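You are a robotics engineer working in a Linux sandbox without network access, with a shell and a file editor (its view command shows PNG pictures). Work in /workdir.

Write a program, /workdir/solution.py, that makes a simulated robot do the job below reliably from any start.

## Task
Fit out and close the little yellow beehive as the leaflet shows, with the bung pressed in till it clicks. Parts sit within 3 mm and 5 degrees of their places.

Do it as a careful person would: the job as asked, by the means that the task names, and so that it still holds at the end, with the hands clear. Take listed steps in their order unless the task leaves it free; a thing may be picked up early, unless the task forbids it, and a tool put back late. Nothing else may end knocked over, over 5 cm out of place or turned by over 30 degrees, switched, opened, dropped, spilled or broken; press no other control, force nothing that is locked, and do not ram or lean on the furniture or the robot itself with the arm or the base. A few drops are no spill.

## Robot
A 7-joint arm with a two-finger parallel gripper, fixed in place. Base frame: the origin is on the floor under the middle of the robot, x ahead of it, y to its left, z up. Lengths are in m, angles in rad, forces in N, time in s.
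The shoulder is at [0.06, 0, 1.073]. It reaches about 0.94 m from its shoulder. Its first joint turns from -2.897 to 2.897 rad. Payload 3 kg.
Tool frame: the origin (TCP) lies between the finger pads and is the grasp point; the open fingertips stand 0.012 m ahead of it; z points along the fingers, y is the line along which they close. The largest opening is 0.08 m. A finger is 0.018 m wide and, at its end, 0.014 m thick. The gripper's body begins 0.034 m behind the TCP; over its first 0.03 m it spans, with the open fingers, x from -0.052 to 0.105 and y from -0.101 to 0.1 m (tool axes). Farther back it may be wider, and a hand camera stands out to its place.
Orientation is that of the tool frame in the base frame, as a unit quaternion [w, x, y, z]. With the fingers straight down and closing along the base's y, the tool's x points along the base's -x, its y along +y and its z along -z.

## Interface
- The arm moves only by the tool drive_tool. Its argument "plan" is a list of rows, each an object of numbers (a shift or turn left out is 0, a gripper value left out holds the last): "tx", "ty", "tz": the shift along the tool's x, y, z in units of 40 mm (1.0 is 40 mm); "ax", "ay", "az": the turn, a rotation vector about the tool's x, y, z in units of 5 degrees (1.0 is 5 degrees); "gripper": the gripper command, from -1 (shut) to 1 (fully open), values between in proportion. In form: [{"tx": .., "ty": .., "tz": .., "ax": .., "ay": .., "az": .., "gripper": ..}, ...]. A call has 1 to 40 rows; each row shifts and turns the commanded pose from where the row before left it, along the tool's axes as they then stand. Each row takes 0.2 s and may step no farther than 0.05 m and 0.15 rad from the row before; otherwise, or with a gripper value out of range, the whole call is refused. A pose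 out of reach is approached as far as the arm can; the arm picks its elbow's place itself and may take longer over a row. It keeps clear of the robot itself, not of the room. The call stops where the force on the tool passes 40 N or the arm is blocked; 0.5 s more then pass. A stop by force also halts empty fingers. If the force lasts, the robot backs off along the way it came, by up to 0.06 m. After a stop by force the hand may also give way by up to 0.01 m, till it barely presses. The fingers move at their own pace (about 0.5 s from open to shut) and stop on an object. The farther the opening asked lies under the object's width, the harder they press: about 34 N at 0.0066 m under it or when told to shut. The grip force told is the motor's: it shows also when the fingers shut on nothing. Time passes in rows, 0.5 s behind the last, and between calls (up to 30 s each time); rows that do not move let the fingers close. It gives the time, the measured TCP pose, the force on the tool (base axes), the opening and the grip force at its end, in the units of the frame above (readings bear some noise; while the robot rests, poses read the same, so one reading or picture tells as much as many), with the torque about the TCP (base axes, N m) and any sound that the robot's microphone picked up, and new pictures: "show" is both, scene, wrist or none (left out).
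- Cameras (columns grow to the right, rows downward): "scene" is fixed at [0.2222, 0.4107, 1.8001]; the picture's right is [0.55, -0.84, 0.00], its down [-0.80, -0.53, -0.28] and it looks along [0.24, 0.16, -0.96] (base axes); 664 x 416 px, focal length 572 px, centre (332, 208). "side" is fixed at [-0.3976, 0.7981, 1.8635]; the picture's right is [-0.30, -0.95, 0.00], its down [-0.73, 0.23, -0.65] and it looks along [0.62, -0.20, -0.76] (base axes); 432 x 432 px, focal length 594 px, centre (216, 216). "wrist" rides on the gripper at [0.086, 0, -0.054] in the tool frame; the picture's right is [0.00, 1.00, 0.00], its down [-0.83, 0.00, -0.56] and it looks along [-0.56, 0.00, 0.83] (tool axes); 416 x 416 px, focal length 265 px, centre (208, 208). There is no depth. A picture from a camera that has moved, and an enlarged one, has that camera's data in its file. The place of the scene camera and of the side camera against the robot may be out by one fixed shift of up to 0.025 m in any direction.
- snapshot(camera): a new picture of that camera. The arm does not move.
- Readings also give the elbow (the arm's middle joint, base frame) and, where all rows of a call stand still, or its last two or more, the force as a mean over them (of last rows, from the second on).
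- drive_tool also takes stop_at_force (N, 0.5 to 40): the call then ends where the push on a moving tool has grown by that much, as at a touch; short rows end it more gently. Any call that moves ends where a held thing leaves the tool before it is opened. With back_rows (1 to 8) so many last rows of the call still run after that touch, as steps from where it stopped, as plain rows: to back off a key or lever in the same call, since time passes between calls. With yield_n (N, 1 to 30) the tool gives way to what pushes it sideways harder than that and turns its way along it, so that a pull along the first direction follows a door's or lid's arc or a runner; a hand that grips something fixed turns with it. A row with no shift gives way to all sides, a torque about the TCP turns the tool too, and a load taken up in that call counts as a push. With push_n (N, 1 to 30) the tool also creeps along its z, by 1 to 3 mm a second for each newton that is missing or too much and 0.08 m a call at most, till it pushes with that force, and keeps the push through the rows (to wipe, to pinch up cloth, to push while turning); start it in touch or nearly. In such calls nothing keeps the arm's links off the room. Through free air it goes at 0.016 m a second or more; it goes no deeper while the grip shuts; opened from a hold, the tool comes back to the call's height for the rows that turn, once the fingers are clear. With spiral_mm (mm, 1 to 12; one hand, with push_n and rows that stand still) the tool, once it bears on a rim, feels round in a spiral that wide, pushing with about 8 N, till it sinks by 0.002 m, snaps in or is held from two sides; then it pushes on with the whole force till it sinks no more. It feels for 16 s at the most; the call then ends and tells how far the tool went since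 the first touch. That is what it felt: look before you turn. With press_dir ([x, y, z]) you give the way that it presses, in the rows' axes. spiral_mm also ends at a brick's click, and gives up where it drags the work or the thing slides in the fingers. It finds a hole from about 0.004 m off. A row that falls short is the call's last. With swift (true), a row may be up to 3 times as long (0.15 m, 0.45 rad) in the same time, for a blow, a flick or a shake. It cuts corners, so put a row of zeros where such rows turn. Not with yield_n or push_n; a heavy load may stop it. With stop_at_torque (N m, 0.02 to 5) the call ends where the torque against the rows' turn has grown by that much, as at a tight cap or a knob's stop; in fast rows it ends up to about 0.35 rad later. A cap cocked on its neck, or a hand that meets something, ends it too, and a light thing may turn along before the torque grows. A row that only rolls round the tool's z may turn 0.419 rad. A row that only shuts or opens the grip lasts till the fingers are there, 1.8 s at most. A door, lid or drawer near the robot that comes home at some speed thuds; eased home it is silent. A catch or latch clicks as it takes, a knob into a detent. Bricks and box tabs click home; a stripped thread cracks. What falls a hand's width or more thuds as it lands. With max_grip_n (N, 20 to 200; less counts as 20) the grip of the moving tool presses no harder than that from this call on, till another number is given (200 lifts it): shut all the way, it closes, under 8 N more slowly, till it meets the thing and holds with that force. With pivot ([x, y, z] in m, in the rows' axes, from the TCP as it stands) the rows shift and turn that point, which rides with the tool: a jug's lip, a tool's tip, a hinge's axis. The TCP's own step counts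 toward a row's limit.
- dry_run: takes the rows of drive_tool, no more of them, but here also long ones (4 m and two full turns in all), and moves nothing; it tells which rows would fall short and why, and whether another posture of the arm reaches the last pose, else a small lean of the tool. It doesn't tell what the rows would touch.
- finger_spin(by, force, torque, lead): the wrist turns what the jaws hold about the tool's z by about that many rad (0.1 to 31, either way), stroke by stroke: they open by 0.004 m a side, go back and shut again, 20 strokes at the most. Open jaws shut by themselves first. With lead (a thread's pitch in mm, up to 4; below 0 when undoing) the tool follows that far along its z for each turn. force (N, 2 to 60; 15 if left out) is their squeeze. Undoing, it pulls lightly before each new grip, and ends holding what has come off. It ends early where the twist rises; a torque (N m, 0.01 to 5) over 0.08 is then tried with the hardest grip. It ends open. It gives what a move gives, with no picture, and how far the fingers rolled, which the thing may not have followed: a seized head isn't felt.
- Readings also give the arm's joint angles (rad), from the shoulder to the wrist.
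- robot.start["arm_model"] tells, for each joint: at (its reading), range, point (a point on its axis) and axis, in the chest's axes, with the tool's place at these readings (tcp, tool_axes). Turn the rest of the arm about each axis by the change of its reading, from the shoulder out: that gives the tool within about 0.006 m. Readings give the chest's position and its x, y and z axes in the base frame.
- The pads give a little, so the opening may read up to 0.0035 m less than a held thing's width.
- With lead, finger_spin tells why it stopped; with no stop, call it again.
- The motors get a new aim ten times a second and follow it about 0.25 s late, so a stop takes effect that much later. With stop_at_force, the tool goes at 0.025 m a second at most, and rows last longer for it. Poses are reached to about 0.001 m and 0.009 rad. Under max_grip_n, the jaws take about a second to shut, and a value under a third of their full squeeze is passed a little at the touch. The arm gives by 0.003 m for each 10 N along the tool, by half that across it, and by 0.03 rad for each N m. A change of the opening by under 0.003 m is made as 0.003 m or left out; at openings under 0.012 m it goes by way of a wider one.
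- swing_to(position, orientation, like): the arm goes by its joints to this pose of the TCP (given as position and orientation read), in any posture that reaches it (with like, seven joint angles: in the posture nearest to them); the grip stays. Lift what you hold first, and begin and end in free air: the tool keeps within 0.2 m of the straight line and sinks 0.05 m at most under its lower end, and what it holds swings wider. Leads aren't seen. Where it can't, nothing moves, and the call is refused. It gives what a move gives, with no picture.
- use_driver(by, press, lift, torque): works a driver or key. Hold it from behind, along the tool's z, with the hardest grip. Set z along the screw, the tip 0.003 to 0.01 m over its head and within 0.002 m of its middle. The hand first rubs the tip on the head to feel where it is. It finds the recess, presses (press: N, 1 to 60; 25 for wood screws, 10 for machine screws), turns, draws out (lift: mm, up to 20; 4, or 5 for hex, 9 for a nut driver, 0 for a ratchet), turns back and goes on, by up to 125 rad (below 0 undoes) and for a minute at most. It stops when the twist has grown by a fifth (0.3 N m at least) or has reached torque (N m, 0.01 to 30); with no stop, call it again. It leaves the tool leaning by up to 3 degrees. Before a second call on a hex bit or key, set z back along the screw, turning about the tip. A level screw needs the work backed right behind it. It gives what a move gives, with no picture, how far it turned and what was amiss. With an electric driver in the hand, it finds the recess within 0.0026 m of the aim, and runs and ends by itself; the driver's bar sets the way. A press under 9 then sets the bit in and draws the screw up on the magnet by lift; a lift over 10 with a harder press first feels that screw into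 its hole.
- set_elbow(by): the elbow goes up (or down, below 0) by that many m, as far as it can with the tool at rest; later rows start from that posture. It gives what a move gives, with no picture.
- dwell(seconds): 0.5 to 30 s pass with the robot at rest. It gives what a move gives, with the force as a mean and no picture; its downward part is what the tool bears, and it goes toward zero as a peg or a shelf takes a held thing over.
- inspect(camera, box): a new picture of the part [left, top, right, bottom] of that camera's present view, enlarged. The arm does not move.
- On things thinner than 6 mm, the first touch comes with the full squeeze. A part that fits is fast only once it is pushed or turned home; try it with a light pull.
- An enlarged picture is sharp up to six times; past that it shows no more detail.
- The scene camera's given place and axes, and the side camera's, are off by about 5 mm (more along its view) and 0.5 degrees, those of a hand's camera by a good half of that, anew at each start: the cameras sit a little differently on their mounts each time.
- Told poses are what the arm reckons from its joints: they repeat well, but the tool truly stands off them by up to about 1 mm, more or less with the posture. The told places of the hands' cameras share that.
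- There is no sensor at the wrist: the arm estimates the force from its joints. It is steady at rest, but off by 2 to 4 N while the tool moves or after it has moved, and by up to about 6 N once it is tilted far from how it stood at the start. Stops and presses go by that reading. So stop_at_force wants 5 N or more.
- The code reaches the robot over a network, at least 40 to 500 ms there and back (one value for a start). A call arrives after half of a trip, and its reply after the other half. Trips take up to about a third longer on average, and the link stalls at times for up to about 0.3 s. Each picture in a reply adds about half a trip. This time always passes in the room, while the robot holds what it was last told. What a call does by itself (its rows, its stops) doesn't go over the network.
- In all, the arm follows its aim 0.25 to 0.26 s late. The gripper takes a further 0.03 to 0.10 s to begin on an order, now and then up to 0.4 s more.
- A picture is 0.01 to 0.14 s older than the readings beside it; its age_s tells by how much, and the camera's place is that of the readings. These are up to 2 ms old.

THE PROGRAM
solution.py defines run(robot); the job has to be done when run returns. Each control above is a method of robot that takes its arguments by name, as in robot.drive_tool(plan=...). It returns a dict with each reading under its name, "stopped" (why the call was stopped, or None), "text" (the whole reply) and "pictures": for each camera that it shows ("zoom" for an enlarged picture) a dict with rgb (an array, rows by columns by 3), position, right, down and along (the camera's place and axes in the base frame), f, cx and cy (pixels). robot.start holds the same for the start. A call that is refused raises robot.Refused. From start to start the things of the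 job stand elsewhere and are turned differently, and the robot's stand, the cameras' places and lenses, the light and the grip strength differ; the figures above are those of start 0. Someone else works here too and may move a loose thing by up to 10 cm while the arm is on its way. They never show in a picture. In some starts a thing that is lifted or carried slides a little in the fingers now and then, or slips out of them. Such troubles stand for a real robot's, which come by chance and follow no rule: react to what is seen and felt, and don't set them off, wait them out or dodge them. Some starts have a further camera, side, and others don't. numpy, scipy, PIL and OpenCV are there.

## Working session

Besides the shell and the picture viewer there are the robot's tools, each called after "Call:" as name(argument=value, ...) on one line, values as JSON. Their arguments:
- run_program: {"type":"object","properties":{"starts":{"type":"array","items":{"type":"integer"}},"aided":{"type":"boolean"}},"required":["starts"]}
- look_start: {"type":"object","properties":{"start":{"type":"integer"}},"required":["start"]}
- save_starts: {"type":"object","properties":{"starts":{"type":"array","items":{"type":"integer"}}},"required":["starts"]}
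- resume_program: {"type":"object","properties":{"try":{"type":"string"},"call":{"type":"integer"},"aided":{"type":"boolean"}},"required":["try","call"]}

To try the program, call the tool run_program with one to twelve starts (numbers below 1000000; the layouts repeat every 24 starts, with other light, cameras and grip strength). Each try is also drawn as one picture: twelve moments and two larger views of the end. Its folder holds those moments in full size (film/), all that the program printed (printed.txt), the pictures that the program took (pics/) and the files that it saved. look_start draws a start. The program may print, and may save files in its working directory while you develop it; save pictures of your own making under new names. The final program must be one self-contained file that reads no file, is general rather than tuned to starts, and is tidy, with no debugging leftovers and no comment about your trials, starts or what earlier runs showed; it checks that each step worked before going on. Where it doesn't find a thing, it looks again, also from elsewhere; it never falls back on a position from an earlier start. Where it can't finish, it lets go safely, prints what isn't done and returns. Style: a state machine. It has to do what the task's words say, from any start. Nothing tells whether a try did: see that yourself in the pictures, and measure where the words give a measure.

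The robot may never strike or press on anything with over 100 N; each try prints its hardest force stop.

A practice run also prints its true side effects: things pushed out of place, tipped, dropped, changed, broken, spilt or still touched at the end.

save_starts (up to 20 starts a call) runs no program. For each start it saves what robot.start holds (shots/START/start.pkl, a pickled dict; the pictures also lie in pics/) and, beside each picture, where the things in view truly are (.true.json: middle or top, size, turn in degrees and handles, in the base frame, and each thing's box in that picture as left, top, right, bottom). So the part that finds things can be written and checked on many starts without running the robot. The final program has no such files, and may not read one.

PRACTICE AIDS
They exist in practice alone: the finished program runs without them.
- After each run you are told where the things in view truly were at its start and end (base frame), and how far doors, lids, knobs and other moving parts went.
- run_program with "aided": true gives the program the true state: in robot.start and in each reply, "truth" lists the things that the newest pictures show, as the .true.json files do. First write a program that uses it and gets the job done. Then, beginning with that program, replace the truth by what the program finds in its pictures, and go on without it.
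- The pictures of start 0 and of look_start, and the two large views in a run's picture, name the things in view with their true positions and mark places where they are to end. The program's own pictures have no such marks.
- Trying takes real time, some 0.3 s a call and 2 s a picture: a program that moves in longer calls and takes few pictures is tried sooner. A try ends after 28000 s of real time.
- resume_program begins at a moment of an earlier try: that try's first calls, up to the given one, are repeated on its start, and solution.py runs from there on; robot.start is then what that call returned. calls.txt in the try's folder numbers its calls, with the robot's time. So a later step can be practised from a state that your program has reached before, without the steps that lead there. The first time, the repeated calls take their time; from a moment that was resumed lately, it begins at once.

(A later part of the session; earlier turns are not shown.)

```bash
cd /workdir; cat src/35_lost* src/40_arm*
```

```text
# ----------------------------------------------------------------------------
# A lost part: it lies where the pictures have changed, in any posture
# ----------------------------------------------------------------------------

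TUMBLED = MM_DEG * [10, 10, 10, 15, 15, 15]


class Traces:
    """Two views from one place as evidence, pixel by pixel, for (up to 1) or against (below 0) the lost part."""

    def __init__(self, before, after, solids, former):
        self.view = after
        pixels = np.indices(after.size[::-1])[::-1].transpose(1, 2, 0) + 0.5
        rays = np.dstack([(pixels - after.centre) / after.f, np.ones(pixels.shape[:2])]) @ after.camera[:3, :3].T
        rays /= np.linalg.norm(rays, axis=2, keepdims=True)
        self.depth = np.float32(np.minimum(cast(after.eye, rays, [*solids, *after.cover]), 3))
        old, new = sample(before.image, before.project(after.eye + rays * self.depth[..., None])), after.image
        near = np.ones((3, 3), np.uint8)
        change = np.linalg.norm(new - np.clip(new, cv2.erode(old, near), cv2.dilate(old, near)), axis=2)
        changed = 1 - np.exp(-(change / (5 + 2 * np.percentile(change, 70))) ** 2)
        dimming = (new * old).sum(2) / ((old * old).sum(2) + 1)
        shadow = (dimming < 1) * np.exp(-(np.linalg.norm(new - dimming[..., None] * old, axis=2) / 9) ** 2)
        was_there = cast(after.eye, rays, [former]) < self.depth
        evidence = np.where(was_there, 0.6 - 0.5 * changed, changed * (1.4 - 0.9 * shadow) - 0.4)
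        evidence[[0, -1]] = evidence[:, [0, -1]] = 0
        self.evidence = cv2.GaussianBlur(np.float32(evidence), (0, 0), 1.2)

    def at(self, points):
        """The evidence at each point; 0 where something known hides it."""
        pixels = self.view.project(points)
        seen = sample(self.depth, pixels) > np.linalg.norm(points - self.view.eye, axis=-1) - 6 * MM
        return seen * sample(self.evidence, pixels)


class Hunt:
    """The search for the poses in which a shape covers the traces and rests on what is known."""

    CELL, SPAN = 2 * MM, 0.32

    def __init__(self, shape, traces, solids, middle):
        self.shape, self.traces = shape, traces
        self.random = np.random.default_rng(0)
        points, areas = shape.skin()
        self.points = np.vstack([points, shape.hull.reshape(-1, 3)]) - shape.middle
        self.areas = np.vstack([areas, 0 * shape.hull.reshape(-1, 3)]) * 4 / np.linalg.norm(areas, axis=1).sum()
        self.corner = middle[:2] - self.SPAN
        line = np.arange(self.CELL / 2, 2 * self.SPAN, self.CELL)
        sky = np.dstack([*np.meshgrid(self.corner[0] + line, self.corner[1] + line), np.full((len(line),) * 2, 3.0)])
        ground = np.float32(3 - cast(sky, np.array([0, 0, -1.0]), solids))
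        self.low, self.high = (morph(ground, np.ones((3, 3))) for morph in (cv2.erode, cv2.dilate))
        self.places = np.vstack([sky[::4, ::4].reshape(-1, 3) * [1, 1, 0] + [0, 0, ground.min() + z]
                                 for z in np.arange(0.005, 0.16, 0.01)])

    def merit(self, rotations, middles):
        points = self.points @ rotations.transpose(0, 2, 1) + middles[:, None]
        areas = self.areas @ rotations.transpose(0, 2, 1)
        covered = 0
        for traces in self.traces:
            rays = traces.view.eye - points
            facing = np.maximum((areas * rays).sum(2), 0) / np.linalg.norm(rays, axis=2)
            covered = covered + (facing * traces.at(points)).sum(1) / len(self.traces)
        cells = (points[..., :2] - self.corner) / self.CELL
        sunk = np.clip((sample(self.low, cells) - points[..., 2] - 2 * MM) / (8 * MM), 0, 1).mean(1)
        afloat = np.maximum((points[..., 2] - sample(self.high, cells)).min(1) - 5 * MM, 0)
        return covered - 2 * sunk - afloat / 0.05

    def rate(self, T):
        return self.merit(T[None, :3, :3], apply(T, self.shape.middle)[None])[0]

    def evolve(self, rotations, middles, reach):
        """The best pose after some rounds of keeping the best ones and shaking them less and less."""
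        for shrink in 0.7 ** np.arange(8):
            best = np.repeat(np.argsort(-self.merit(rotations, middles))[:len(middles) // 12], 12)
            shakes = self.random.normal(size=(len(best), 6)) * reach * shrink
            shakes[::12] = 0
            middles = middles[best] + shakes[:, :3] * 0.15 * self.shape.radius
            rotations = Rotation.from_rotvec(shakes[:, 3:] * 15 * DEG).as_matrix() @ rotations[best]
        return pose(rotations[0], middles[0]) @ shift(*-self.shape.middle)

    def rule_out(self, point):
        for traces in self.traces:
            radius = self.shape.radius * traces.view.f / np.linalg.norm(point - traces.view.eye)
            cv2.circle(traces.evidence, traces.view.project(point).astype(int).tolist(), int(radius), -0.4, -1)

    def guesses(self, expected, count=3600):
        """Likely poses of one place, the best first; the expected poses are tried too."""
        places = self.places.reshape(16, -1, 3)
        chance = np.prod([np.maximum(traces.at(places), -0.01) + 0.011 for traces in self.traces], axis=0).ravel()
        quarter_turns, found = Rotation.create_group("O").as_matrix(), []
        for square in (False, False, True):
            rotations = Rotation.from_quat(self.random.normal(size=(count, 4)) * ([0, 0, 1, 1] if square else 1)).as_matrix()
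            rotations = rotations @ quarter_turns[self.random.integers(24, size=count)]
            found.append(self.evolve(rotations, self.places[self.random.choice(len(chance), count, p=chance / chance.sum())], 1))
        best = max(found + expected, key=self.rate)
        middles = np.tile(apply(best, self.shape.middle), (120, 1))
        found += [self.evolve(np.tile(best[:3, :3] @ R, (120, 1, 1)), middles, 0.6) for R in quarter_turns]
        distinct = []
        for T in sorted(found, key=self.rate, reverse=True):
            if all(strayed(self.shape, nearest_turn(self.shape.alike(T), P), P) > 0.25 * self.shape.radius for P in distinct):
                distinct.append(T)
        return [T for T in distinct[:6] + expected
                if np.linalg.norm(apply(T, self.shape.middle) - middles[0]) < self.shape.radius] or [best]

    def settle(self, guesses, views, others):
        """The pose near one of the guesses that close views bear out best, with its support."""
        def tried(T, reach):
            for width in (reach, 2 * MM):
                T = fit(self.shape, T, views, TUMBLED, width, others=others)
            backing = support_aloft(self.shape, T, views, others, 0.7 * MM)
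            return backing + 0.3 * min(self.rate(T) - rated, 0), backing, T

        rated = max(map(self.rate, guesses))
        results = [tried(T, reach) for T in guesses for reach in (3 * MM, 7 * MM)]
        for size in (4, 3, 2):
            results.sort(key=lambda result: -result[0])
            for _, _, T in results[:4] * 3:
                shake = self.random.normal(size=6) * size * np.repeat([MM, 1.5 * MM / self.shape.radius], 3)
                results.append(tried(nudged(T, middle_axes(self.shape, T), shake), 1.5 * size * MM))
        _, backing, T = max(results, key=lambda result: result[0])
        return T, backing


# ----------------------------------------------------------------------------
# The arm: what it can reach, how it moves and how it takes pictures
# ----------------------------------------------------------------------------

HAND = boxes_mm((-30, 30, -102, 102, -130, -34), (-52, -30, -21, 21, -85, -40), (30, 80, -7, 7, -112, -66),
                (75, 112, -14, 14, -85, -45), (-60, 60, -60, 60, -290, -130))
FINGER_TIP, FINGER_HALF_WIDTH, WIDE_OPEN = 12 * MM, 9 * MM, 80 * MM
ROW_KEYS = ("tx", "ty", "tz", "ax", "ay", "az")
ROW_UNITS = np.array([40 * MM] * 3 + [5 * DEG] * 3)
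TOUCH = 6.5     # N: a push that counts as contact


@lru_cache
def fingers(opening):
    half = opening / 2 / MM
    return boxes_mm(*[span for s in (-1, 1) for span in ((-9, 9, s * half, s * (half + 14), -10, 12),
                                                         (-11, 11, s * half, s * (half + 27), -34, -10))])


def hand_pose(position, heading, tilt):
    """Fingers down, the camera on the side `heading`, the fingertips swung that way by `tilt`."""
    return upright(position, heading) @ turn(x=np.pi) @ turn(y=tilt)


def backed(tool, by):
    """The tool's pose drawn upward between the planes of its finger pads."""
    return shift(*-by * plumb(tool)[:3, 2]) @ tool


def divided(A, B, length, angle):
    """Even steps from A to B, of at most that length and angle."""
    way = offset(B, A)
    count = int(max(np.linalg.norm(way[:3]) / length, np.linalg.norm(way[3:]) / angle)) + 1
    return [between(A, B, k / count) for k in range(1, count + 1)]


def eased(count):
    """Shares of a way for so many rows, slow at both ends."""
    return 0.5 - 0.5 * np.cos(np.pi * np.arange(1, count + 1) / count)


class Reach:
    """The arm's geometry with the elbow held high."""

    def __init__(self, start):
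        model = start["arm_model"]
        points = np.array(model["point"])
        self.shoulder = start["chest position"] + points[1] @ start["chest axes"]
        self.upper_arm, self.forearm = (np.linalg.norm(points[a] - points[b]) for a, b in ((3, 1), (4, 3)))
        self.wrist_back = (model["tcp"] - points[5]) @ model["axis"][6]
        self.wrist_side = np.linalg.norm(np.cross(model["tcp"] - points[5], model["axis"][6]))
        self.spin_range = model["range"][6]

    def posture(self, T):
        """Wrist, elbow and the last joint's angle for a pose of the tool."""
        flange, elbow = apply(T, (0, 0, -self.wrist_back)), self.shoulder
        for _ in range(3):
            inward = unit((elbow - flange) @ T[:3, :2])
            wrist = flange + self.wrist_side * T[:3, :2] @ inward
            span = np.linalg.norm(wrist - self.shoulder)
            along = (wrist - self.shoulder) / span
            out = (span ** 2 + self.upper_arm ** 2 - self.forearm ** 2) / (2 * span)
            up = np.sqrt(max(self.upper_arm ** 2 - out ** 2, 0)) * unit([0, 0, 1] - along[2] * along)
            elbow = self.shoulder + out * along + up
        middle = np.mean(self.spin_range)
        return wrist, elbow, middle + wrap(-np.arctan2(inward[1], inward[0]) - middle)

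    def core(self, T):
        """Points inside the wrist and the forearm, which are about 0.05 m thicker than these."""
        wrist, elbow, _ = self.posture(T)
        side = 0.05 * unit(np.cross(T[:3, 2], elbow - wrist))
        line = np.linspace(wrist, elbow, 9)
        return np.vstack([line, line[:4] + side, line[:4] - side])

    def spare(self, T):
        """How much farther the arm could stretch (m) and its last joint turn (rad) at this pose."""
        wrist, _, spin = self.posture(T)
        stretch = self.upper_arm + self.forearm - 6 * MM - np.linalg.norm(wrist - self.shoulder)
        return stretch, min(spin - self.spin_range[0], self.spin_range[1] - spin)

    def bearing(self, point):
        return np.arctan2(*(point - self.shoulder)[1::-1])

    def drawn_in(self, T, margin=5 * MM):
        """The pose, shifted level toward the robot as far as it has to be for the arm to get there."""
        inward = unit((self.shoulder - T[:3, 3]) * [1, 1, 0])
        for _ in range(3):
            T = shift(*inward * max(margin - self.spare(T)[0], 0)) @ T
        return T

    def crossing(self, A, B, step=0.025):
        """Poses from A to B, turning the way round that the last joint allows."""
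        normal = np.cross(A[:3, 2], B[:3, 2])
        swing = normal * np.arctan2(np.linalg.norm(normal), A[:3, 2] @ B[:3, 2]) / max(np.linalg.norm(normal), 1e-9)
        untwisted = pose(turn(*swing)[:3, :3] @ A[:3, :3], B[:3, 3])
        short, ways = yaw_of(inverse(untwisted) @ B), []
        for twist in (short, short - 2 * np.pi * np.sign(short)):
            count = np.linalg.norm((B - A)[:3, 3]) / step + (abs(twist) + np.linalg.norm(swing)) / 0.09
            ways.append([self.drawn_in(between(A, untwisted, share) @ turn(z=share * twist), 0)
                         for share in eased(int(count) + 2)])
        return max(ways, key=lambda way: min(0.02, *(self.spare(T)[1] for T in way)))


class Slipped(Exception):
    """The held part has left the fingers."""


class Blocked(Exception):
    """A move through what should be free air has met something."""


class Arm:
    """The robot with its last readings. `aim` is the commanded pose, `tool` the measured one."""

    def __init__(self, robot):
        self.robot = robot
        self.reach = Reach(robot.start)
        self.load = None        # the width of what the fingers hold
        self.heard = ""
        self.note(robot.start)
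        self.aim = self.tool
        self.lens = View(robot.start["pictures"]["wrist"])
        self.lens_place = inverse(self.tool) @ self.lens.told
        self.mount = np.eye(4)  # how the hand camera truly sits against its told place

    def note(self, reply):
        w, x, y, z = reply["orientation"]
        self.tool = pose(Rotation.from_quat([x, y, z, w]).as_matrix(), reply["position"])
        self.width, self.elbow = reply["width"], np.array(reply["elbow"])
        self.force = np.array(reply["force"])
        self.heard += str(reply.get("heard", ""))
        if self.load and (self.width < 0.5 * self.load or "left the tool" in str(reply.get("stopped"))):
            self.load = None
            self.aim = self.tool
            raise Slipped

    def drive(self, poses, **options):
        """Run through the poses, one row each; False if the move was cut short."""
        poses = [T for A, B in zip([self.aim] + poses, poses) for T in divided(A, B, 0.048, 0.145)]
        for first in range(0, len(poses), 40):
            chunk = poses[first:first + 40]
            rows = [dict(zip(ROW_KEYS, map(float, offset(B, A) / ROW_UNITS)))
                    for A, B in zip([self.aim] + chunk, chunk)]
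            reply = self.robot.drive_tool(plan=rows, **options)
            self.note(reply)
            if reply["stopped"]:
                nearest = min(chunk, key=lambda T: np.linalg.norm(offset(T, self.tool) / ROW_UNITS))
                self.aim = pose(nearest[:3, :3], self.tool[:3, 3])
                return False
            self.aim = chunk[-1]
        return True

    def fly(self, poses):
        if not self.drive(poses):
            raise Blocked

    def move(self, target, step=0.02):
        way = offset(target, self.aim)
        count = int(np.linalg.norm(way[:3]) / step + np.linalg.norm(way[3:]) / 0.08) + 1
        if np.abs(way).max() > 1e-4:
            self.fly([between(self.aim, target, share) for share in eased(count)])

    def rise(self, by, step=0.02):
        if by > 0:
            self.move(self.reach.drawn_in(raised(self.aim, by), 0), step)

    def cross(self, target):
        self.fly(self.reach.crossing(self.aim, target))
        self.lift_elbow()

    def lift_elbow(self):
        if self.elbow[2] < self.reach.posture(self.tool)[1][2] - 0.025:
            self.note(self.robot.set_elbow(by=0.3))

    def feel(self, target, step=2 * MM, force=TOUCH):
        """Go in short rows until something is touched; False if something was."""
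        return self.drive(divided(self.aim, target, step, 0.03), stop_at_force=force)

    def settle(self, target):
        """Come down onto the target in small steps, each taking out half of the arm's lag; False at a touch."""
        heights = np.array([6, 4.5, 3, 1.5, 0, 0, 0, 0, 0]) * MM
        if not self.feel(backed(target, heights[0]), 3 * MM):
            return False
        for height, lower in zip(heights, heights[1:]):
            miss = (backed(target, height) - self.tool)[:3, 3]
            if height == 0 and np.linalg.norm(miss * [1, 1, 0.5]) < 0.35 * MM:
                break
            if not self.feel(backed(shift(*0.5 * miss) @ self.aim, lower - height), 4 * MM):
                return False
        return True

    def open(self, opening):
        self.load = None
        self.note(self.robot.drive_tool(plan=[{"gripper": float(2 * opening / WIDE_OPEN - 1)}]))

    def shut(self):
        self.note(self.robot.drive_tool(plan=[{"gripper": -1.0}, {}]))

    def scene(self):
        return View(self.robot.snapshot(camera="scene")["pictures"]["scene"])

    def camera_at(self, tool):
        return tool @ self.lens_place @ self.mount

    def look(self, points=None):
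        """A view through the hand camera, enlarged to these points if any are given."""
        cover = [(self.tool, fingers(self.width + 2 * MM) + [[-1.5 * MM], [1.5 * MM]] * np.array([1, 0, 1]))]
        if points is not None:
            self.lens.camera = self.camera_at(self.tool)
            pixels = np.clip(self.lens.project(points), 0, self.lens.size)
            side = np.clip(np.ptp(pixels, axis=0).max(), self.lens.size[0] / 5, self.lens.size[0])
            corner = np.clip((pixels.min(0) + pixels.max(0) - side) / 2, 0, self.lens.size - side)
            if side < 0.95 * self.lens.size[0]:
                reply = self.robot.inspect(camera="wrist", box=[float(v) for v in (*corner, *corner + side)])
                return View(reply["pictures"]["zoom"], self.mount, cover)
        return View(self.robot.snapshot(camera="wrist")["pictures"]["wrist"], self.mount, cover)

    def view_pose(self, point, heading, tilt, distance):
        """The tool's pose that has the point at this distance, in the picture's middle above the fingers."""
        T = hand_pose((0, 0, 0), heading, tilt)
        ahead = apply(self.camera_at(T), distance * unit(np.array([0, -0.2, 1])))
        return self.reach.drawn_in(shift(*point - ahead) @ T)
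```

```bash
cd /workdir; cat src/50_bench* src/60_steps*
```

```text
# ----------------------------------------------------------------------------
# The bench: where the things are, and which poses of the arm keep clear of them
# ----------------------------------------------------------------------------

HEADROOM = 0.15     # the empty fingers travel at least this high over the table
LIFT = 0.11         # the hand has to be able to rise this far from where it takes or leaves a part


@dataclass(eq=False)
class Thing:
    name: str
    shape: Shape
    holder: "Thing" = None      # what it stands on or hangs in
    place: np.ndarray = None    # its pose there; None if that isn't known, or if the hand has it

    @property
    def pose(self):
        ground = self.holder.pose if self.holder else np.eye(4)
        return None if ground is None or self.place is None else ground @ self.place

    @pose.setter
    def pose(self, T):
        self.place = inverse(self.holder.pose) @ T if self.holder else T

    @property
    def root(self):
        """The thing on the table that carries it, or itself."""
        return self.holder.root if self.holder and self.holder.holder else self


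class Bench:
    def __init__(self, arm):
        self.arm = arm
        self.table = table = Thing("table", TABLE)  # its origin is where the hive first stood
        self.extent = None                          # the outline of the table's part that the kit took up
        self.hive = Thing("hive body", HIVE, table)
        self.leaflet = Thing("leaflet", LEAFLET, table)
        self.rack = Thing("frame holder", rack_shape(RACK_X), table)
        self.stand = Thing("excluder holder", FULL_STAND, table)
        self.excluder = Thing("queen excluder", EXCLUDER, self.stand, shift(z=5 * MM))
        self.frames = [Thing(f"comb frame {k}", FRAME, self.rack, shift(x * MM, 0, 15 * MM))
                       for k, x in enumerate(RACK_X, 1)]
        self.feeder = Thing("feeder", FEEDER, table)
        self.block = Thing("entrance block", BLOCK, table)
        self.board = Thing("crown board", BOARD, table)
        self.bung = Thing("bung", BUNG, table)
        self.roof = Thing("roof", ROOF, table)
        self.holders = [self.rack, self.stand]
        self.loose = [self.rack, self.roof, self.board, self.stand, self.feeder, self.block, self.bung]
        self.things = [self.hive, self.leaflet, self.excluder, *self.frames, *self.loose]

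    @property
    def floor(self):
        return self.table.pose[2, 3]

    def around(self, thing=None, exact=False, apart=False):
        """(pose, boxes) of all other known things; with `apart`, of none that the thing carries."""
        apart = apart or thing in self.holders      # these holders' shapes have what they hold
        return [(other.pose, other.shape.boxes if exact and other is self.hive else other.shape.hull)
                for other in self.things
                if other.pose is not None and other is not thing and not (apart and other.root is thing)]

    def topmost(self, thing):
        """What tells best, seen from above, where this thing is."""
        return self.board if thing is self.hive and self.board.holder is thing else thing

    def lodge(self, part, holder, place):
        """Note that a part has come to rest somewhere or, with no place, has left."""
        part.holder, part.place = holder, place
        self.rack.shape = rack_shape([x for frame, x in zip(self.frames, RACK_X) if frame.holder is self.rack])
        self.stand.shape = FULL_STAND if self.excluder.holder is self.stand else EMPTY_STAND

    def note_extent(self):
        corners = np.vstack([thing.shape.corners(thing.place) for thing in [self.hive, *self.loose]
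                             if thing.place is not None])
        self.extent = ConvexHull(corners[:, :2]).equations

    def on_table(self, points, margin):
        """Whether all the points lie this far within the outline in which the table is known to be."""
        return (apply(inverse(self.table.pose), points)[:, :2] @ self.extent[:, :2].T + self.extent[:, 2]).max() < -margin

    # Finding

    def find(self, thing, views, middle, radius, hidden_by=()):
        """Look for an upright thing within `radius` of `middle`; what it rests on is taken to have moved with it."""
        shape, was, root = thing.shape, thing.pose, thing.root
        others = [*self.around(root, apart=True), *hidden_by]
        spans = spans_for(shape, (18, 18, 0, 0, 0, 45) if shape is FEEDER else (10, 10, 0, 0, 0, 10))
        best, best_pose = (0.35 if shape is FEEDER else 0.56), None
        for view in views:
            for guess, score in spot(shape, view, self.floor if root is thing else was[2, 3], middle, radius, others, 3):
                if score > best:
                    guess = guess if was is None else nearest_turn([guess, guess @ turn(z=np.pi)], was)
                    T, backing = track(shape, guess, [view], spans, others=others)
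                    if score * backing > best and Obstacles(others).clearance(T, shape.hull) > -6 * MM:
                        best, best_pose = score * backing, T
        dbg('find', thing.name, best_pose is not None, best)
        if best_pose is not None:
            root.pose = best_pose if was is None else nearest_turn(shape.alike(best_pose), was) @ inverse(was) @ root.pose
        return best_pose is not None

    def follow(self, thing, view, ranges=(10, 10, 0, 0, 0, 5), spread=ON_TABLE, axes=None, hidden_by=(), step=2 * MM):
        """Measure a thing's pose near where it was last seen; False if it isn't there."""
        others = [*self.around(thing, exact=True), *hidden_by]
        T, backing = track(thing.shape, thing.pose, [view], spans_for(thing.shape, ranges, step), spread, axes, others)
        dbg('follow', thing.name, backing, np.round(offset(T, thing.pose) / MM_DEG, 1), 'seen', Outline(thing.shape, T, view, others).share_seen)
        if backing > 0.55:
            thing.pose = T
        return backing > 0.55

    def review(self, view, point):
        """Note any of the things round a point that the view shows in another place; True if there is one."""
        moved = False
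        for root in [self.hive, *self.loose]:
            thing = self.topmost(root)
            was = thing.pose
            if was is None or root.holder is not self.table or lean_of(was) > 5 * DEG:
                continue
            if np.linalg.norm((was[:3, 3] - point)[:2]) < 0.3:
                others = self.around(root, apart=True)
                T = fit(thing.shape, was, [view], ON_TABLE, 4 * MM, others=others)
                if support(thing.shape, T, [view], others) < 0.45 and self.find(thing, [view], was[:3, 3], 0.13):
                    moved |= strayed(thing.shape, was, thing.pose) > 5 * MM
                    dbg('REVIEW', thing.name, strayed(thing.shape, was, thing.pose))
        return moved

    # Keeping clear

    def solids(self, thing=None, exact=False):
        return self.around(thing, exact) + [(self.table.pose, TABLE.hull)]

    def obstacles(self, thing=None):
        return Obstacles(self.solids(thing))

    def strain(self, tool, opening, obstacles, lift=0.0):
        """What speaks against a pose of the hand: 0 if nothing does, infinite if it can't be taken."""
        def costs():
            yield shortfall(-tool[2, 2], -0.1, 0.65)
            yield shortfall(obstacles.clearance(tool, HAND), 1.5 * MM, 12 * MM)
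            yield shortfall(obstacles.clearance(tool, fingers(opening)), 0.2 * MM, 3 * MM)
            stretch, spin = np.min([self.arm.reach.spare(raised(tool, z)) for z in {0, lift}], axis=0)
            yield shortfall(stretch, 0, 0.035) + shortfall(spin, 0.1, 0.5)
            yield shortfall(obstacles.distance(self.arm.reach.core(tool)), 0.055, 0.11)

        total = 0.0
        for cost in costs():
            total += cost
            if np.isinf(total):
                break
        return total

    def travel(self, *stops, load=None):
        """Go up, across by way of the stops and down to the last of them.

        `load` is (pose in the tool's frame, boxes) of a held part, which goes slowly and no higher than it has to.
        """
        arm, obstacles = self.arm, self.obstacles()
        bodies = [(np.eye(4), np.vstack([HAND, fingers(arm.width)]))] + ([load] if load else [])
        margin, step = (14 * MM, 9 * MM) if load else (20 * MM, 25 * MM)
        level = min(arm.aim[2, 3], stops[-1][2, 3]) if load else self.floor + HEADROOM + FINGER_TIP
        way = [raised(arm.aim, level - arm.aim[2, 3])]
        for stop in stops:
            way += arm.reach.crossing(way[-1], raised(stop, level - stop[2, 3]), step)

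        def least_rise(tool):
            for rise in np.arange(0, 0.3, 6 * MM):
                there = arm.reach.drawn_in(raised(tool, rise), 0)
                if (all(obstacles.clearance(there @ T, boxes) > margin for T, boxes in bodies)
                        and obstacles.distance(arm.reach.core(there)) > 0.07):
                    return rise
            return rise

        rises = ndimage.maximum_filter1d([least_rise(tool) for tool in way], 3)
        rises[[0, -1]] = np.maximum(rises[[0, -1]], [arm.aim[2, 3] - level, stops[-1][2, 3] - level])
        rises = np.minimum(np.maximum.accumulate(rises), np.maximum.accumulate(rises[::-1])[::-1])
        rows = np.arange(len(way))
        rises = (rises - step * np.abs(rows[:, None] - rows)).max(1)
        way = [arm.reach.drawn_in(raised(tool, rise), 0) for tool, rise in zip(way, rises)]
        dbg('travel', len(way), np.round((level + rises[[0, len(way) // 2, -1]] - self.floor) / MM))
        arm.move(way[0], step)
        arm.fly(way[1:])
        arm.lift_elbow()
        arm.move(stops[-1], step)

    def viewpoints(self, shape, T, others, far):
        """Poses of the tool from which a shape at T is seen well, the best first and each from another side."""
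        arm, obstacles, options = self.arm, self.obstacles(), []
        for swing in np.arange(-180, 180, 30) * DEG:
            poses = []
            for tilt in np.array([-10, 5, 20]) * DEG:
                tool = arm.view_pose(apply(T, shape.middle), yaw_of(arm.aim) + swing, tilt, far)
                tool = arm.reach.drawn_in(raised(tool, max(self.floor + HEADROOM + 0.02 - tool[2, 3], 0)))
                arm.lens.camera = arm.camera_at(tool)
                outline = Outline(shape, T, arm.lens, [*others, (tool, fingers(WIDE_OPEN))])
                spin = abs(arm.reach.posture(tool)[2] - arm.reach.posture(arm.aim)[2])
                poses.append((0.1 * (spin + self.strain(tool, WIDE_OPEN, obstacles))
                              - outline.share_seen - 2 * outline.telling(), tool))
            options.append(min(poses, key=lambda option: option[0]))
        chosen = []
        for cost, tool in sorted(options, key=lambda option: option[0]):
            if np.isfinite(cost) and all(abs(wrap(yaw_of(tool) - yaw_of(other))) > 80 * DEG for other in chosen):
                chosen.append(tool)
        return chosen


def shortfall(value, least, ample):
    """A cost that grows from 0 at an ample value to 3 at the least one, and is infinite below that."""
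    return 3 * max((ample - value) / (ample - least), 0) ** 2 if value >= least else np.inf


# ----------------------------------------------------------------------------
# The leaflet's steps, and how each part is held for its step
# ----------------------------------------------------------------------------

@dataclass
class Grip:
    tool: np.ndarray    # the tool's pose in the part's frame
    entry: np.ndarray   # the same before the fingers close: in closing they may draw a light part over and turn it
    width: float
    wide: float         # the opening with which they come down
    cost: float

    @property
    def loose(self):
        return max(self.width + 3.5 * MM, 13 * MM)

    def holds(self, opening):
        """Whether the shut fingers stand as far apart as they should on the part, which may have stayed askew."""
        askew = 20 * MM * np.sin(angle_between(self.entry, self.tool))
        return max(self.width - 4.5 * MM, 2 * MM) < opening < self.width + askew + 2.5 * MM


def grips(spots, heading, width, depths, tilt, asides=(0,), skews=(0,)):
    """Ways to pinch a part from its top, in mm and degrees; the first spot and depth and that tilt are best.

    spots: places on its top. heading: the camera's side. depths: how far down the fingertips reach.
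    asides, skews: how far off centre and how far turned the fingers may come down.
    """
    options = []
    for (i, place), (j, depth), lean in itertools.product(enumerate(spots), enumerate(depths), range(-24, 51, 4)):
        T = hand_pose(np.array(place) * MM, heading * DEG, lean * DEG) @ shift(z=-FINGER_TIP / 2)
        T = raised(T, (place[2] - depth) * MM - lowest(T, fingers(0)[:1]))
        for aside, skew in itertools.product(asides, skews):
            entry = nudged(T, at_mm(*place), [0, 0, 0, 0, 0, skew * DEG]) @ shift(y=aside * MM)
            wide = ((width + 26 * np.sin(abs(skew) * DEG)) / np.cos(skew * DEG) + 2 * abs(aside) + 12) * MM
            cost = 0.15 * i + 0.6 * j + ((lean - tilt) / 25) ** 2 + abs(aside) / 8 + abs(skew) / 20
            if wide < WIDE_OPEN + 5 * MM:
                options.append(Grip(T, entry, width * MM, min(wide, WIDE_OPEN), cost))
    return options


def pinches(spots, axis, width):
    """Ways to pinch a part that has fallen over: closing along this axis of it, at the spots (mm), from all round."""
    options, axes = [], np.eye(3)
    for place, angle, side, back in itertools.product(spots, np.arange(0, 360, 12) * DEG, (1, -1), (0, 4, 8)):
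        across, ahead = side * axes[axis], apply(turn(*axes[axis] * angle), axes[axis - 1])
        T = pose(np.c_[np.cross(across, ahead), across, ahead], (np.array(place) - back * ahead) * MM)
        options.append(Grip(T, T, width * MM, (width + 12) * MM, 1.5 + back / 8))
    return options


@dataclass(eq=False)
class Step:
    """Putting a part on a seat. Places and heights are in mm from the seat."""
    part: Thing
    base: Thing                     # what it goes on or in
    seat: np.ndarray                # its pose there
    grips: list
    halts: tuple = ((0, 0, 20),)    # places from which to look on the way in
    mouth: float = 10               # the height from which it goes straight down
    slack: float = 8                # held up higher than this, it has missed its seat
    drops: tuple = (0,)             # heights from which it may be let go where the fingers have no room lower down
    leans: tuple = (0,)             # the degrees by which it may lean when it is let go

    @property
    def goal(self):
        return self.base.pose @ self.seat


def leaflet_steps(bench):
    """The steps in the leaflet's order."""
    hive, board = bench.hive, bench.board
    excluder_grips = grips([(0, 0, 88)], 90, 4, (20, 12), 12) + pinches([(0, 0, 79), (0, 38, 79)], 0, 4)
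    frame_grips = grips([(0, 0, 84)], 90, 16, (17, 12, 6), 10) + pinches([(0, 0, 80), (0, 30, 80)], 0, 16)
    block_grips = grips([(0, -y, 22) for y in (2, 4, 6, 8, 10)], 90, 50, (13, 9), 24, (0, -11, 11))
    board_grips = grips([(x, y, 20) for y in (0, -20, -40) for x in (49, -49)], 90, 14, (13,), 4, (0, -12, 12))
    bung_grips = grips([(0, 0, 17.5)], 0, 37, (9.5,), 0, (0, -9, 9, -18, 18))
    return [
        Step(bench.excluder, hive, at_mm(SLOT_X, 0, 10), excluder_grips, [(6, 0, 104)], 94),
        Step(bench.feeder, hive, at_mm(73, 0, 10), grips([(0, 0, 88)], 0, 12, (19, 12), 8), [(0, 0, 104)], 94),
        *[Step(frame, hive, at_mm(x, 0, 15), frame_grips, [(0, 0, 100), (0, 0, 20)], 11, 5, (0, 8, 14))
          for frame, x in zip(bench.frames, NOTCH_X)],
        Step(bench.block, hive, at_mm(*CRADLE, 10), block_grips, [(0, 0, 105)], 8, 2.2),
        Step(board, hive, at_mm(0, 0, 100), board_grips, [(0, 0, 20)], 6, 4.5),
        Step(bench.bung, board, at_mm(0, 0, 0), bung_grips, [(0, 0, 36), (0, 0, 18)], 8, 3.5),
        Step(bench.roof, board, at_mm(0, 0, -10), grips([(0, 0, 57)], 0, 20, (19,), 8, (0, -12, 12)), [(0, 0, 45)], 19, 5),
    ]


def spare_grips(bench):
    """Further grips that serve only to move things about on the table."""
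    across = grips([(-x, 0, 22) for x in (0, 8, 16)], 0, 24, (15,), 0, (0, -12, 12, -24, 24), (0, -20, 20, -40, 40))
    along = grips([(0, 0, 22)], 90, 50, (15,), 20, (0,), (-8, 8, -16, 16, -24, 24))
    return {
        bench.block: across + along + pinches([(0, 0, 11)], 0, 50) + pinches([(0, 0, 12), (15, 0, 11)], 1, 23)
                     + pinches([(16, 0, 11)], 2, 22),
        bench.feeder: pinches([(0, 0, 79)], 1, 12) + pinches([(0, 34, 55), (0, 34, 12), (0, 0, 12)], 0, 41),
        bench.bung: pinches([(0, 0, 11.5)], 0, 37),
        bench.rack: grips([(0, 54, 100)], 0, 12, (20,), 4),
        bench.stand: grips([(0, y, 22) for y in (0, 25)], 90, 48, (15,), 4),
    }


@dataclass
class Plan:
    step: Step
    grip: Grip
    pick: np.ndarray    # the turn that makes the part lie the way round that the grip means
    place: np.ndarray   # its pose, so turned, against its seat when it is let go
    drop: float         # the same upward
    cost: float


EASY = 6.0      # a plan that costs no more than this needs no bettering


class Planner:
    def __init__(self, bench, steps):
        self.bench = bench
        self.handles = spare_grips(bench)
        for step in steps:
            self.handles[step.part] = step.grips + self.handles.get(step.part, [])

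    def picks(self, part, T, options):
        """(cost, grip, turn) for each of the grips with which the part can be taken at T, the best first."""
        bench, ways = self.bench, []
        obstacles, beside = bench.obstacles(part), Obstacles(bench.around(part))
        itself, bearing = Obstacles([(T, part.shape.hull)]), bench.arm.reach.bearing(T[:3, 3])
        for grip in options:
            tools = [(T @ spin @ grip.entry, spin) for spin in part.shape.alike(np.eye(4))]
            cost, tool, spin = min(((bench.strain(tool, grip.wide, obstacles, LIFT) + 0.2 * abs(wrap(yaw_of(tool) - bearing)),
                                     tool, spin) for tool, spin in tools), key=first)
            if np.isfinite(cost):
                cost += grip.cost + shortfall(itself.clearance(tool, HAND), 2 * MM, 8 * MM)
                if not np.allclose(grip.entry, grip.tool):
                    cost += shortfall(beside.clearance(tool @ inverse(grip.tool), part.shape.hull), 3 * MM, 10 * MM)
                hand = np.vstack([HAND, fingers(grip.wide)])
                if np.isfinite(cost) and all(solids.clearance(backed(tool, by), hand) > 0
                                             for by in (0, 0.02, 0.05) for solids in (itself, obstacles)):
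                    ways.append((cost, grip, spin))
        return sorted(ways, key=first)

    def seating(self, step, ways):
        """The best of the ways to take the part that also serves to seat it, or None."""
        bench, part, goal, best = self.bench, step.part, step.goal, None
        obstacles = bench.obstacles(part)
        for cost, grip, pick in ways:
            heading = yaw_of(part.pose @ pick @ grip.tool)
            spins = [pick] if part in bench.holders else part.shape.alike(np.eye(4))
            for drop, lean, spin in itertools.product(step.drops, step.leans, spins):
                total = cost + drop / 30 + abs(lean) / 12
                if best and total >= best.cost:
                    continue
                T = nudged(goal @ spin, goal @ spin @ grip.tool, [0, 0, 0, 0, lean * DEG, 0])
                T = raised(T, lowest(goal, part.shape.hull) - lowest(T, part.shape.hull))
                tool = raised(T @ grip.tool, drop * MM)
                total += bench.strain(tool, grip.loose, obstacles, LIFT) + 0.2 * abs(wrap(yaw_of(tool) - heading))
                if total < (best.cost if best else np.inf):
                    best = Plan(step, grip, pick, inverse(goal) @ T, drop * MM, total)
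        return best

    def free_places(self, part, T):
        """(room, pose) for the places on the table to which the part at T could be shifted."""
        bench, shape = self.bench, part.shape
        beside, core = Obstacles(bench.around(part)), (shape.corners(T) + apply(T, shape.middle)) / 2
        for x, y in itertools.product(np.arange(-0.6, 0.6, 0.025), repeat=2):
            way = shift(*bench.table.pose[:3, :2] @ (x, y))
            if bench.on_table(apply(way, core), 25 * MM):
                room = beside.clearance(way @ T, shape.hull)
                if room > 12 * MM:
                    yield room, way @ T

    def on_table(self, part, T, leans=(0,)):
        return Step(part, self.bench.table, inverse(self.bench.table.pose) @ T, self.handles[part], leans=leans)

    def staging(self, step, limit):
        """A plan under this cost that sets the part down where, and as, it can be taken better; or None.

        A part that lies upside down is first laid on its side.
        """
        bench, part, best = self.bench, step.part, None
        ways, lean = self.picks(part, part.pose, self.handles[part])[:60], lean_of(part.pose)
        rest = turn(x=np.pi / 2 * (lean > 125 * DEG))
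        rest = bench.table.pose @ raised(rest, -lowest(rest, part.shape.hull))
        places = sorted(self.free_places(part, rest) if ways else (), key=lambda place: (
            0.1 * np.linalg.norm((place[1] - bench.hive.pose)[:3, 3]) - min(place[0], 0.07)))
        for (_, T), yaw in itertools.product(places[:50:3], np.array([0, 90, 180, 270, 45, 135]) * DEG):
            T = nudged(T, middle_axes(part.shape, T), [0, 0, 0, 0, 0, yaw])
            if (lean < 125 * DEG and yaw in (np.pi, 1.5 * np.pi)
                    or Obstacles(bench.around(part)).clearance(T, part.shape.hull) < 12 * MM):
                continue
            move = self.seating(self.on_table(part, T, (0, -10, 10, -20, 20) if lean > 20 * DEG else (0,)), ways)
            if not move or move.cost >= limit:
                continue
            after = move if lean > 125 * DEG else self.seating(step, self.picks(part, T, step.grips))
            if after and max(move.cost, after.cost) < limit:
                best, limit = move, max(move.cost, after.cost)
                if limit < max(ways[0][0] + 2, 3):
                    break
        return best

    def plan(self, step):
        """A plan for the step, or else one that makes the step possible or easier; None if there is neither."""
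        part = step.part
        best = self.seating(step, self.picks(part, part.pose, step.grips))
        if (best and best.cost < EASY) or part.shape in (FRAME, EXCLUDER) or step.base is self.bench.table:
            return best
        return self.staging(step, best.cost - 2 if best else np.inf) or best

    def clearing(self, step):
        """A step that shifts a neighbour out of this step's way, or None."""
        bench, part = self.bench, step.part

        def ease(thing, place, limit=np.inf):
            home, thing.place = thing.place, place
            ways = self.picks(part, part.pose, self.handles[part])
            plan = ways and ways[0][0] < limit and self.plan(step)
            thing.place = home
            return plan.cost if plan else np.inf

        neighbours = [thing for thing in bench.loose if thing.holder is bench.table and thing is not part.root
                      and thing.pose is not None and lean_of(thing.pose) < 5 * DEG]
        for thing in sorted(neighbours, key=lambda t: distance(part.pose[None, :3, 3], t.pose, t.shape.hull)[0])[:2]:
            limit = max(ease(thing, None) + 2, EASY)
            ways = self.picks(thing, thing.pose, self.handles[thing]) if np.isfinite(limit) else []
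            places = [T for _, T in self.free_places(thing, thing.pose)] if ways else []
            for T in sorted(places, key=lambda T: np.linalg.norm((T - thing.pose)[:3, 3]))[1:60]:
                aside = self.on_table(thing, T)
                if self.seating(aside, ways) and ease(thing, aside.seat, limit) < limit:
                    return aside
        return None
```

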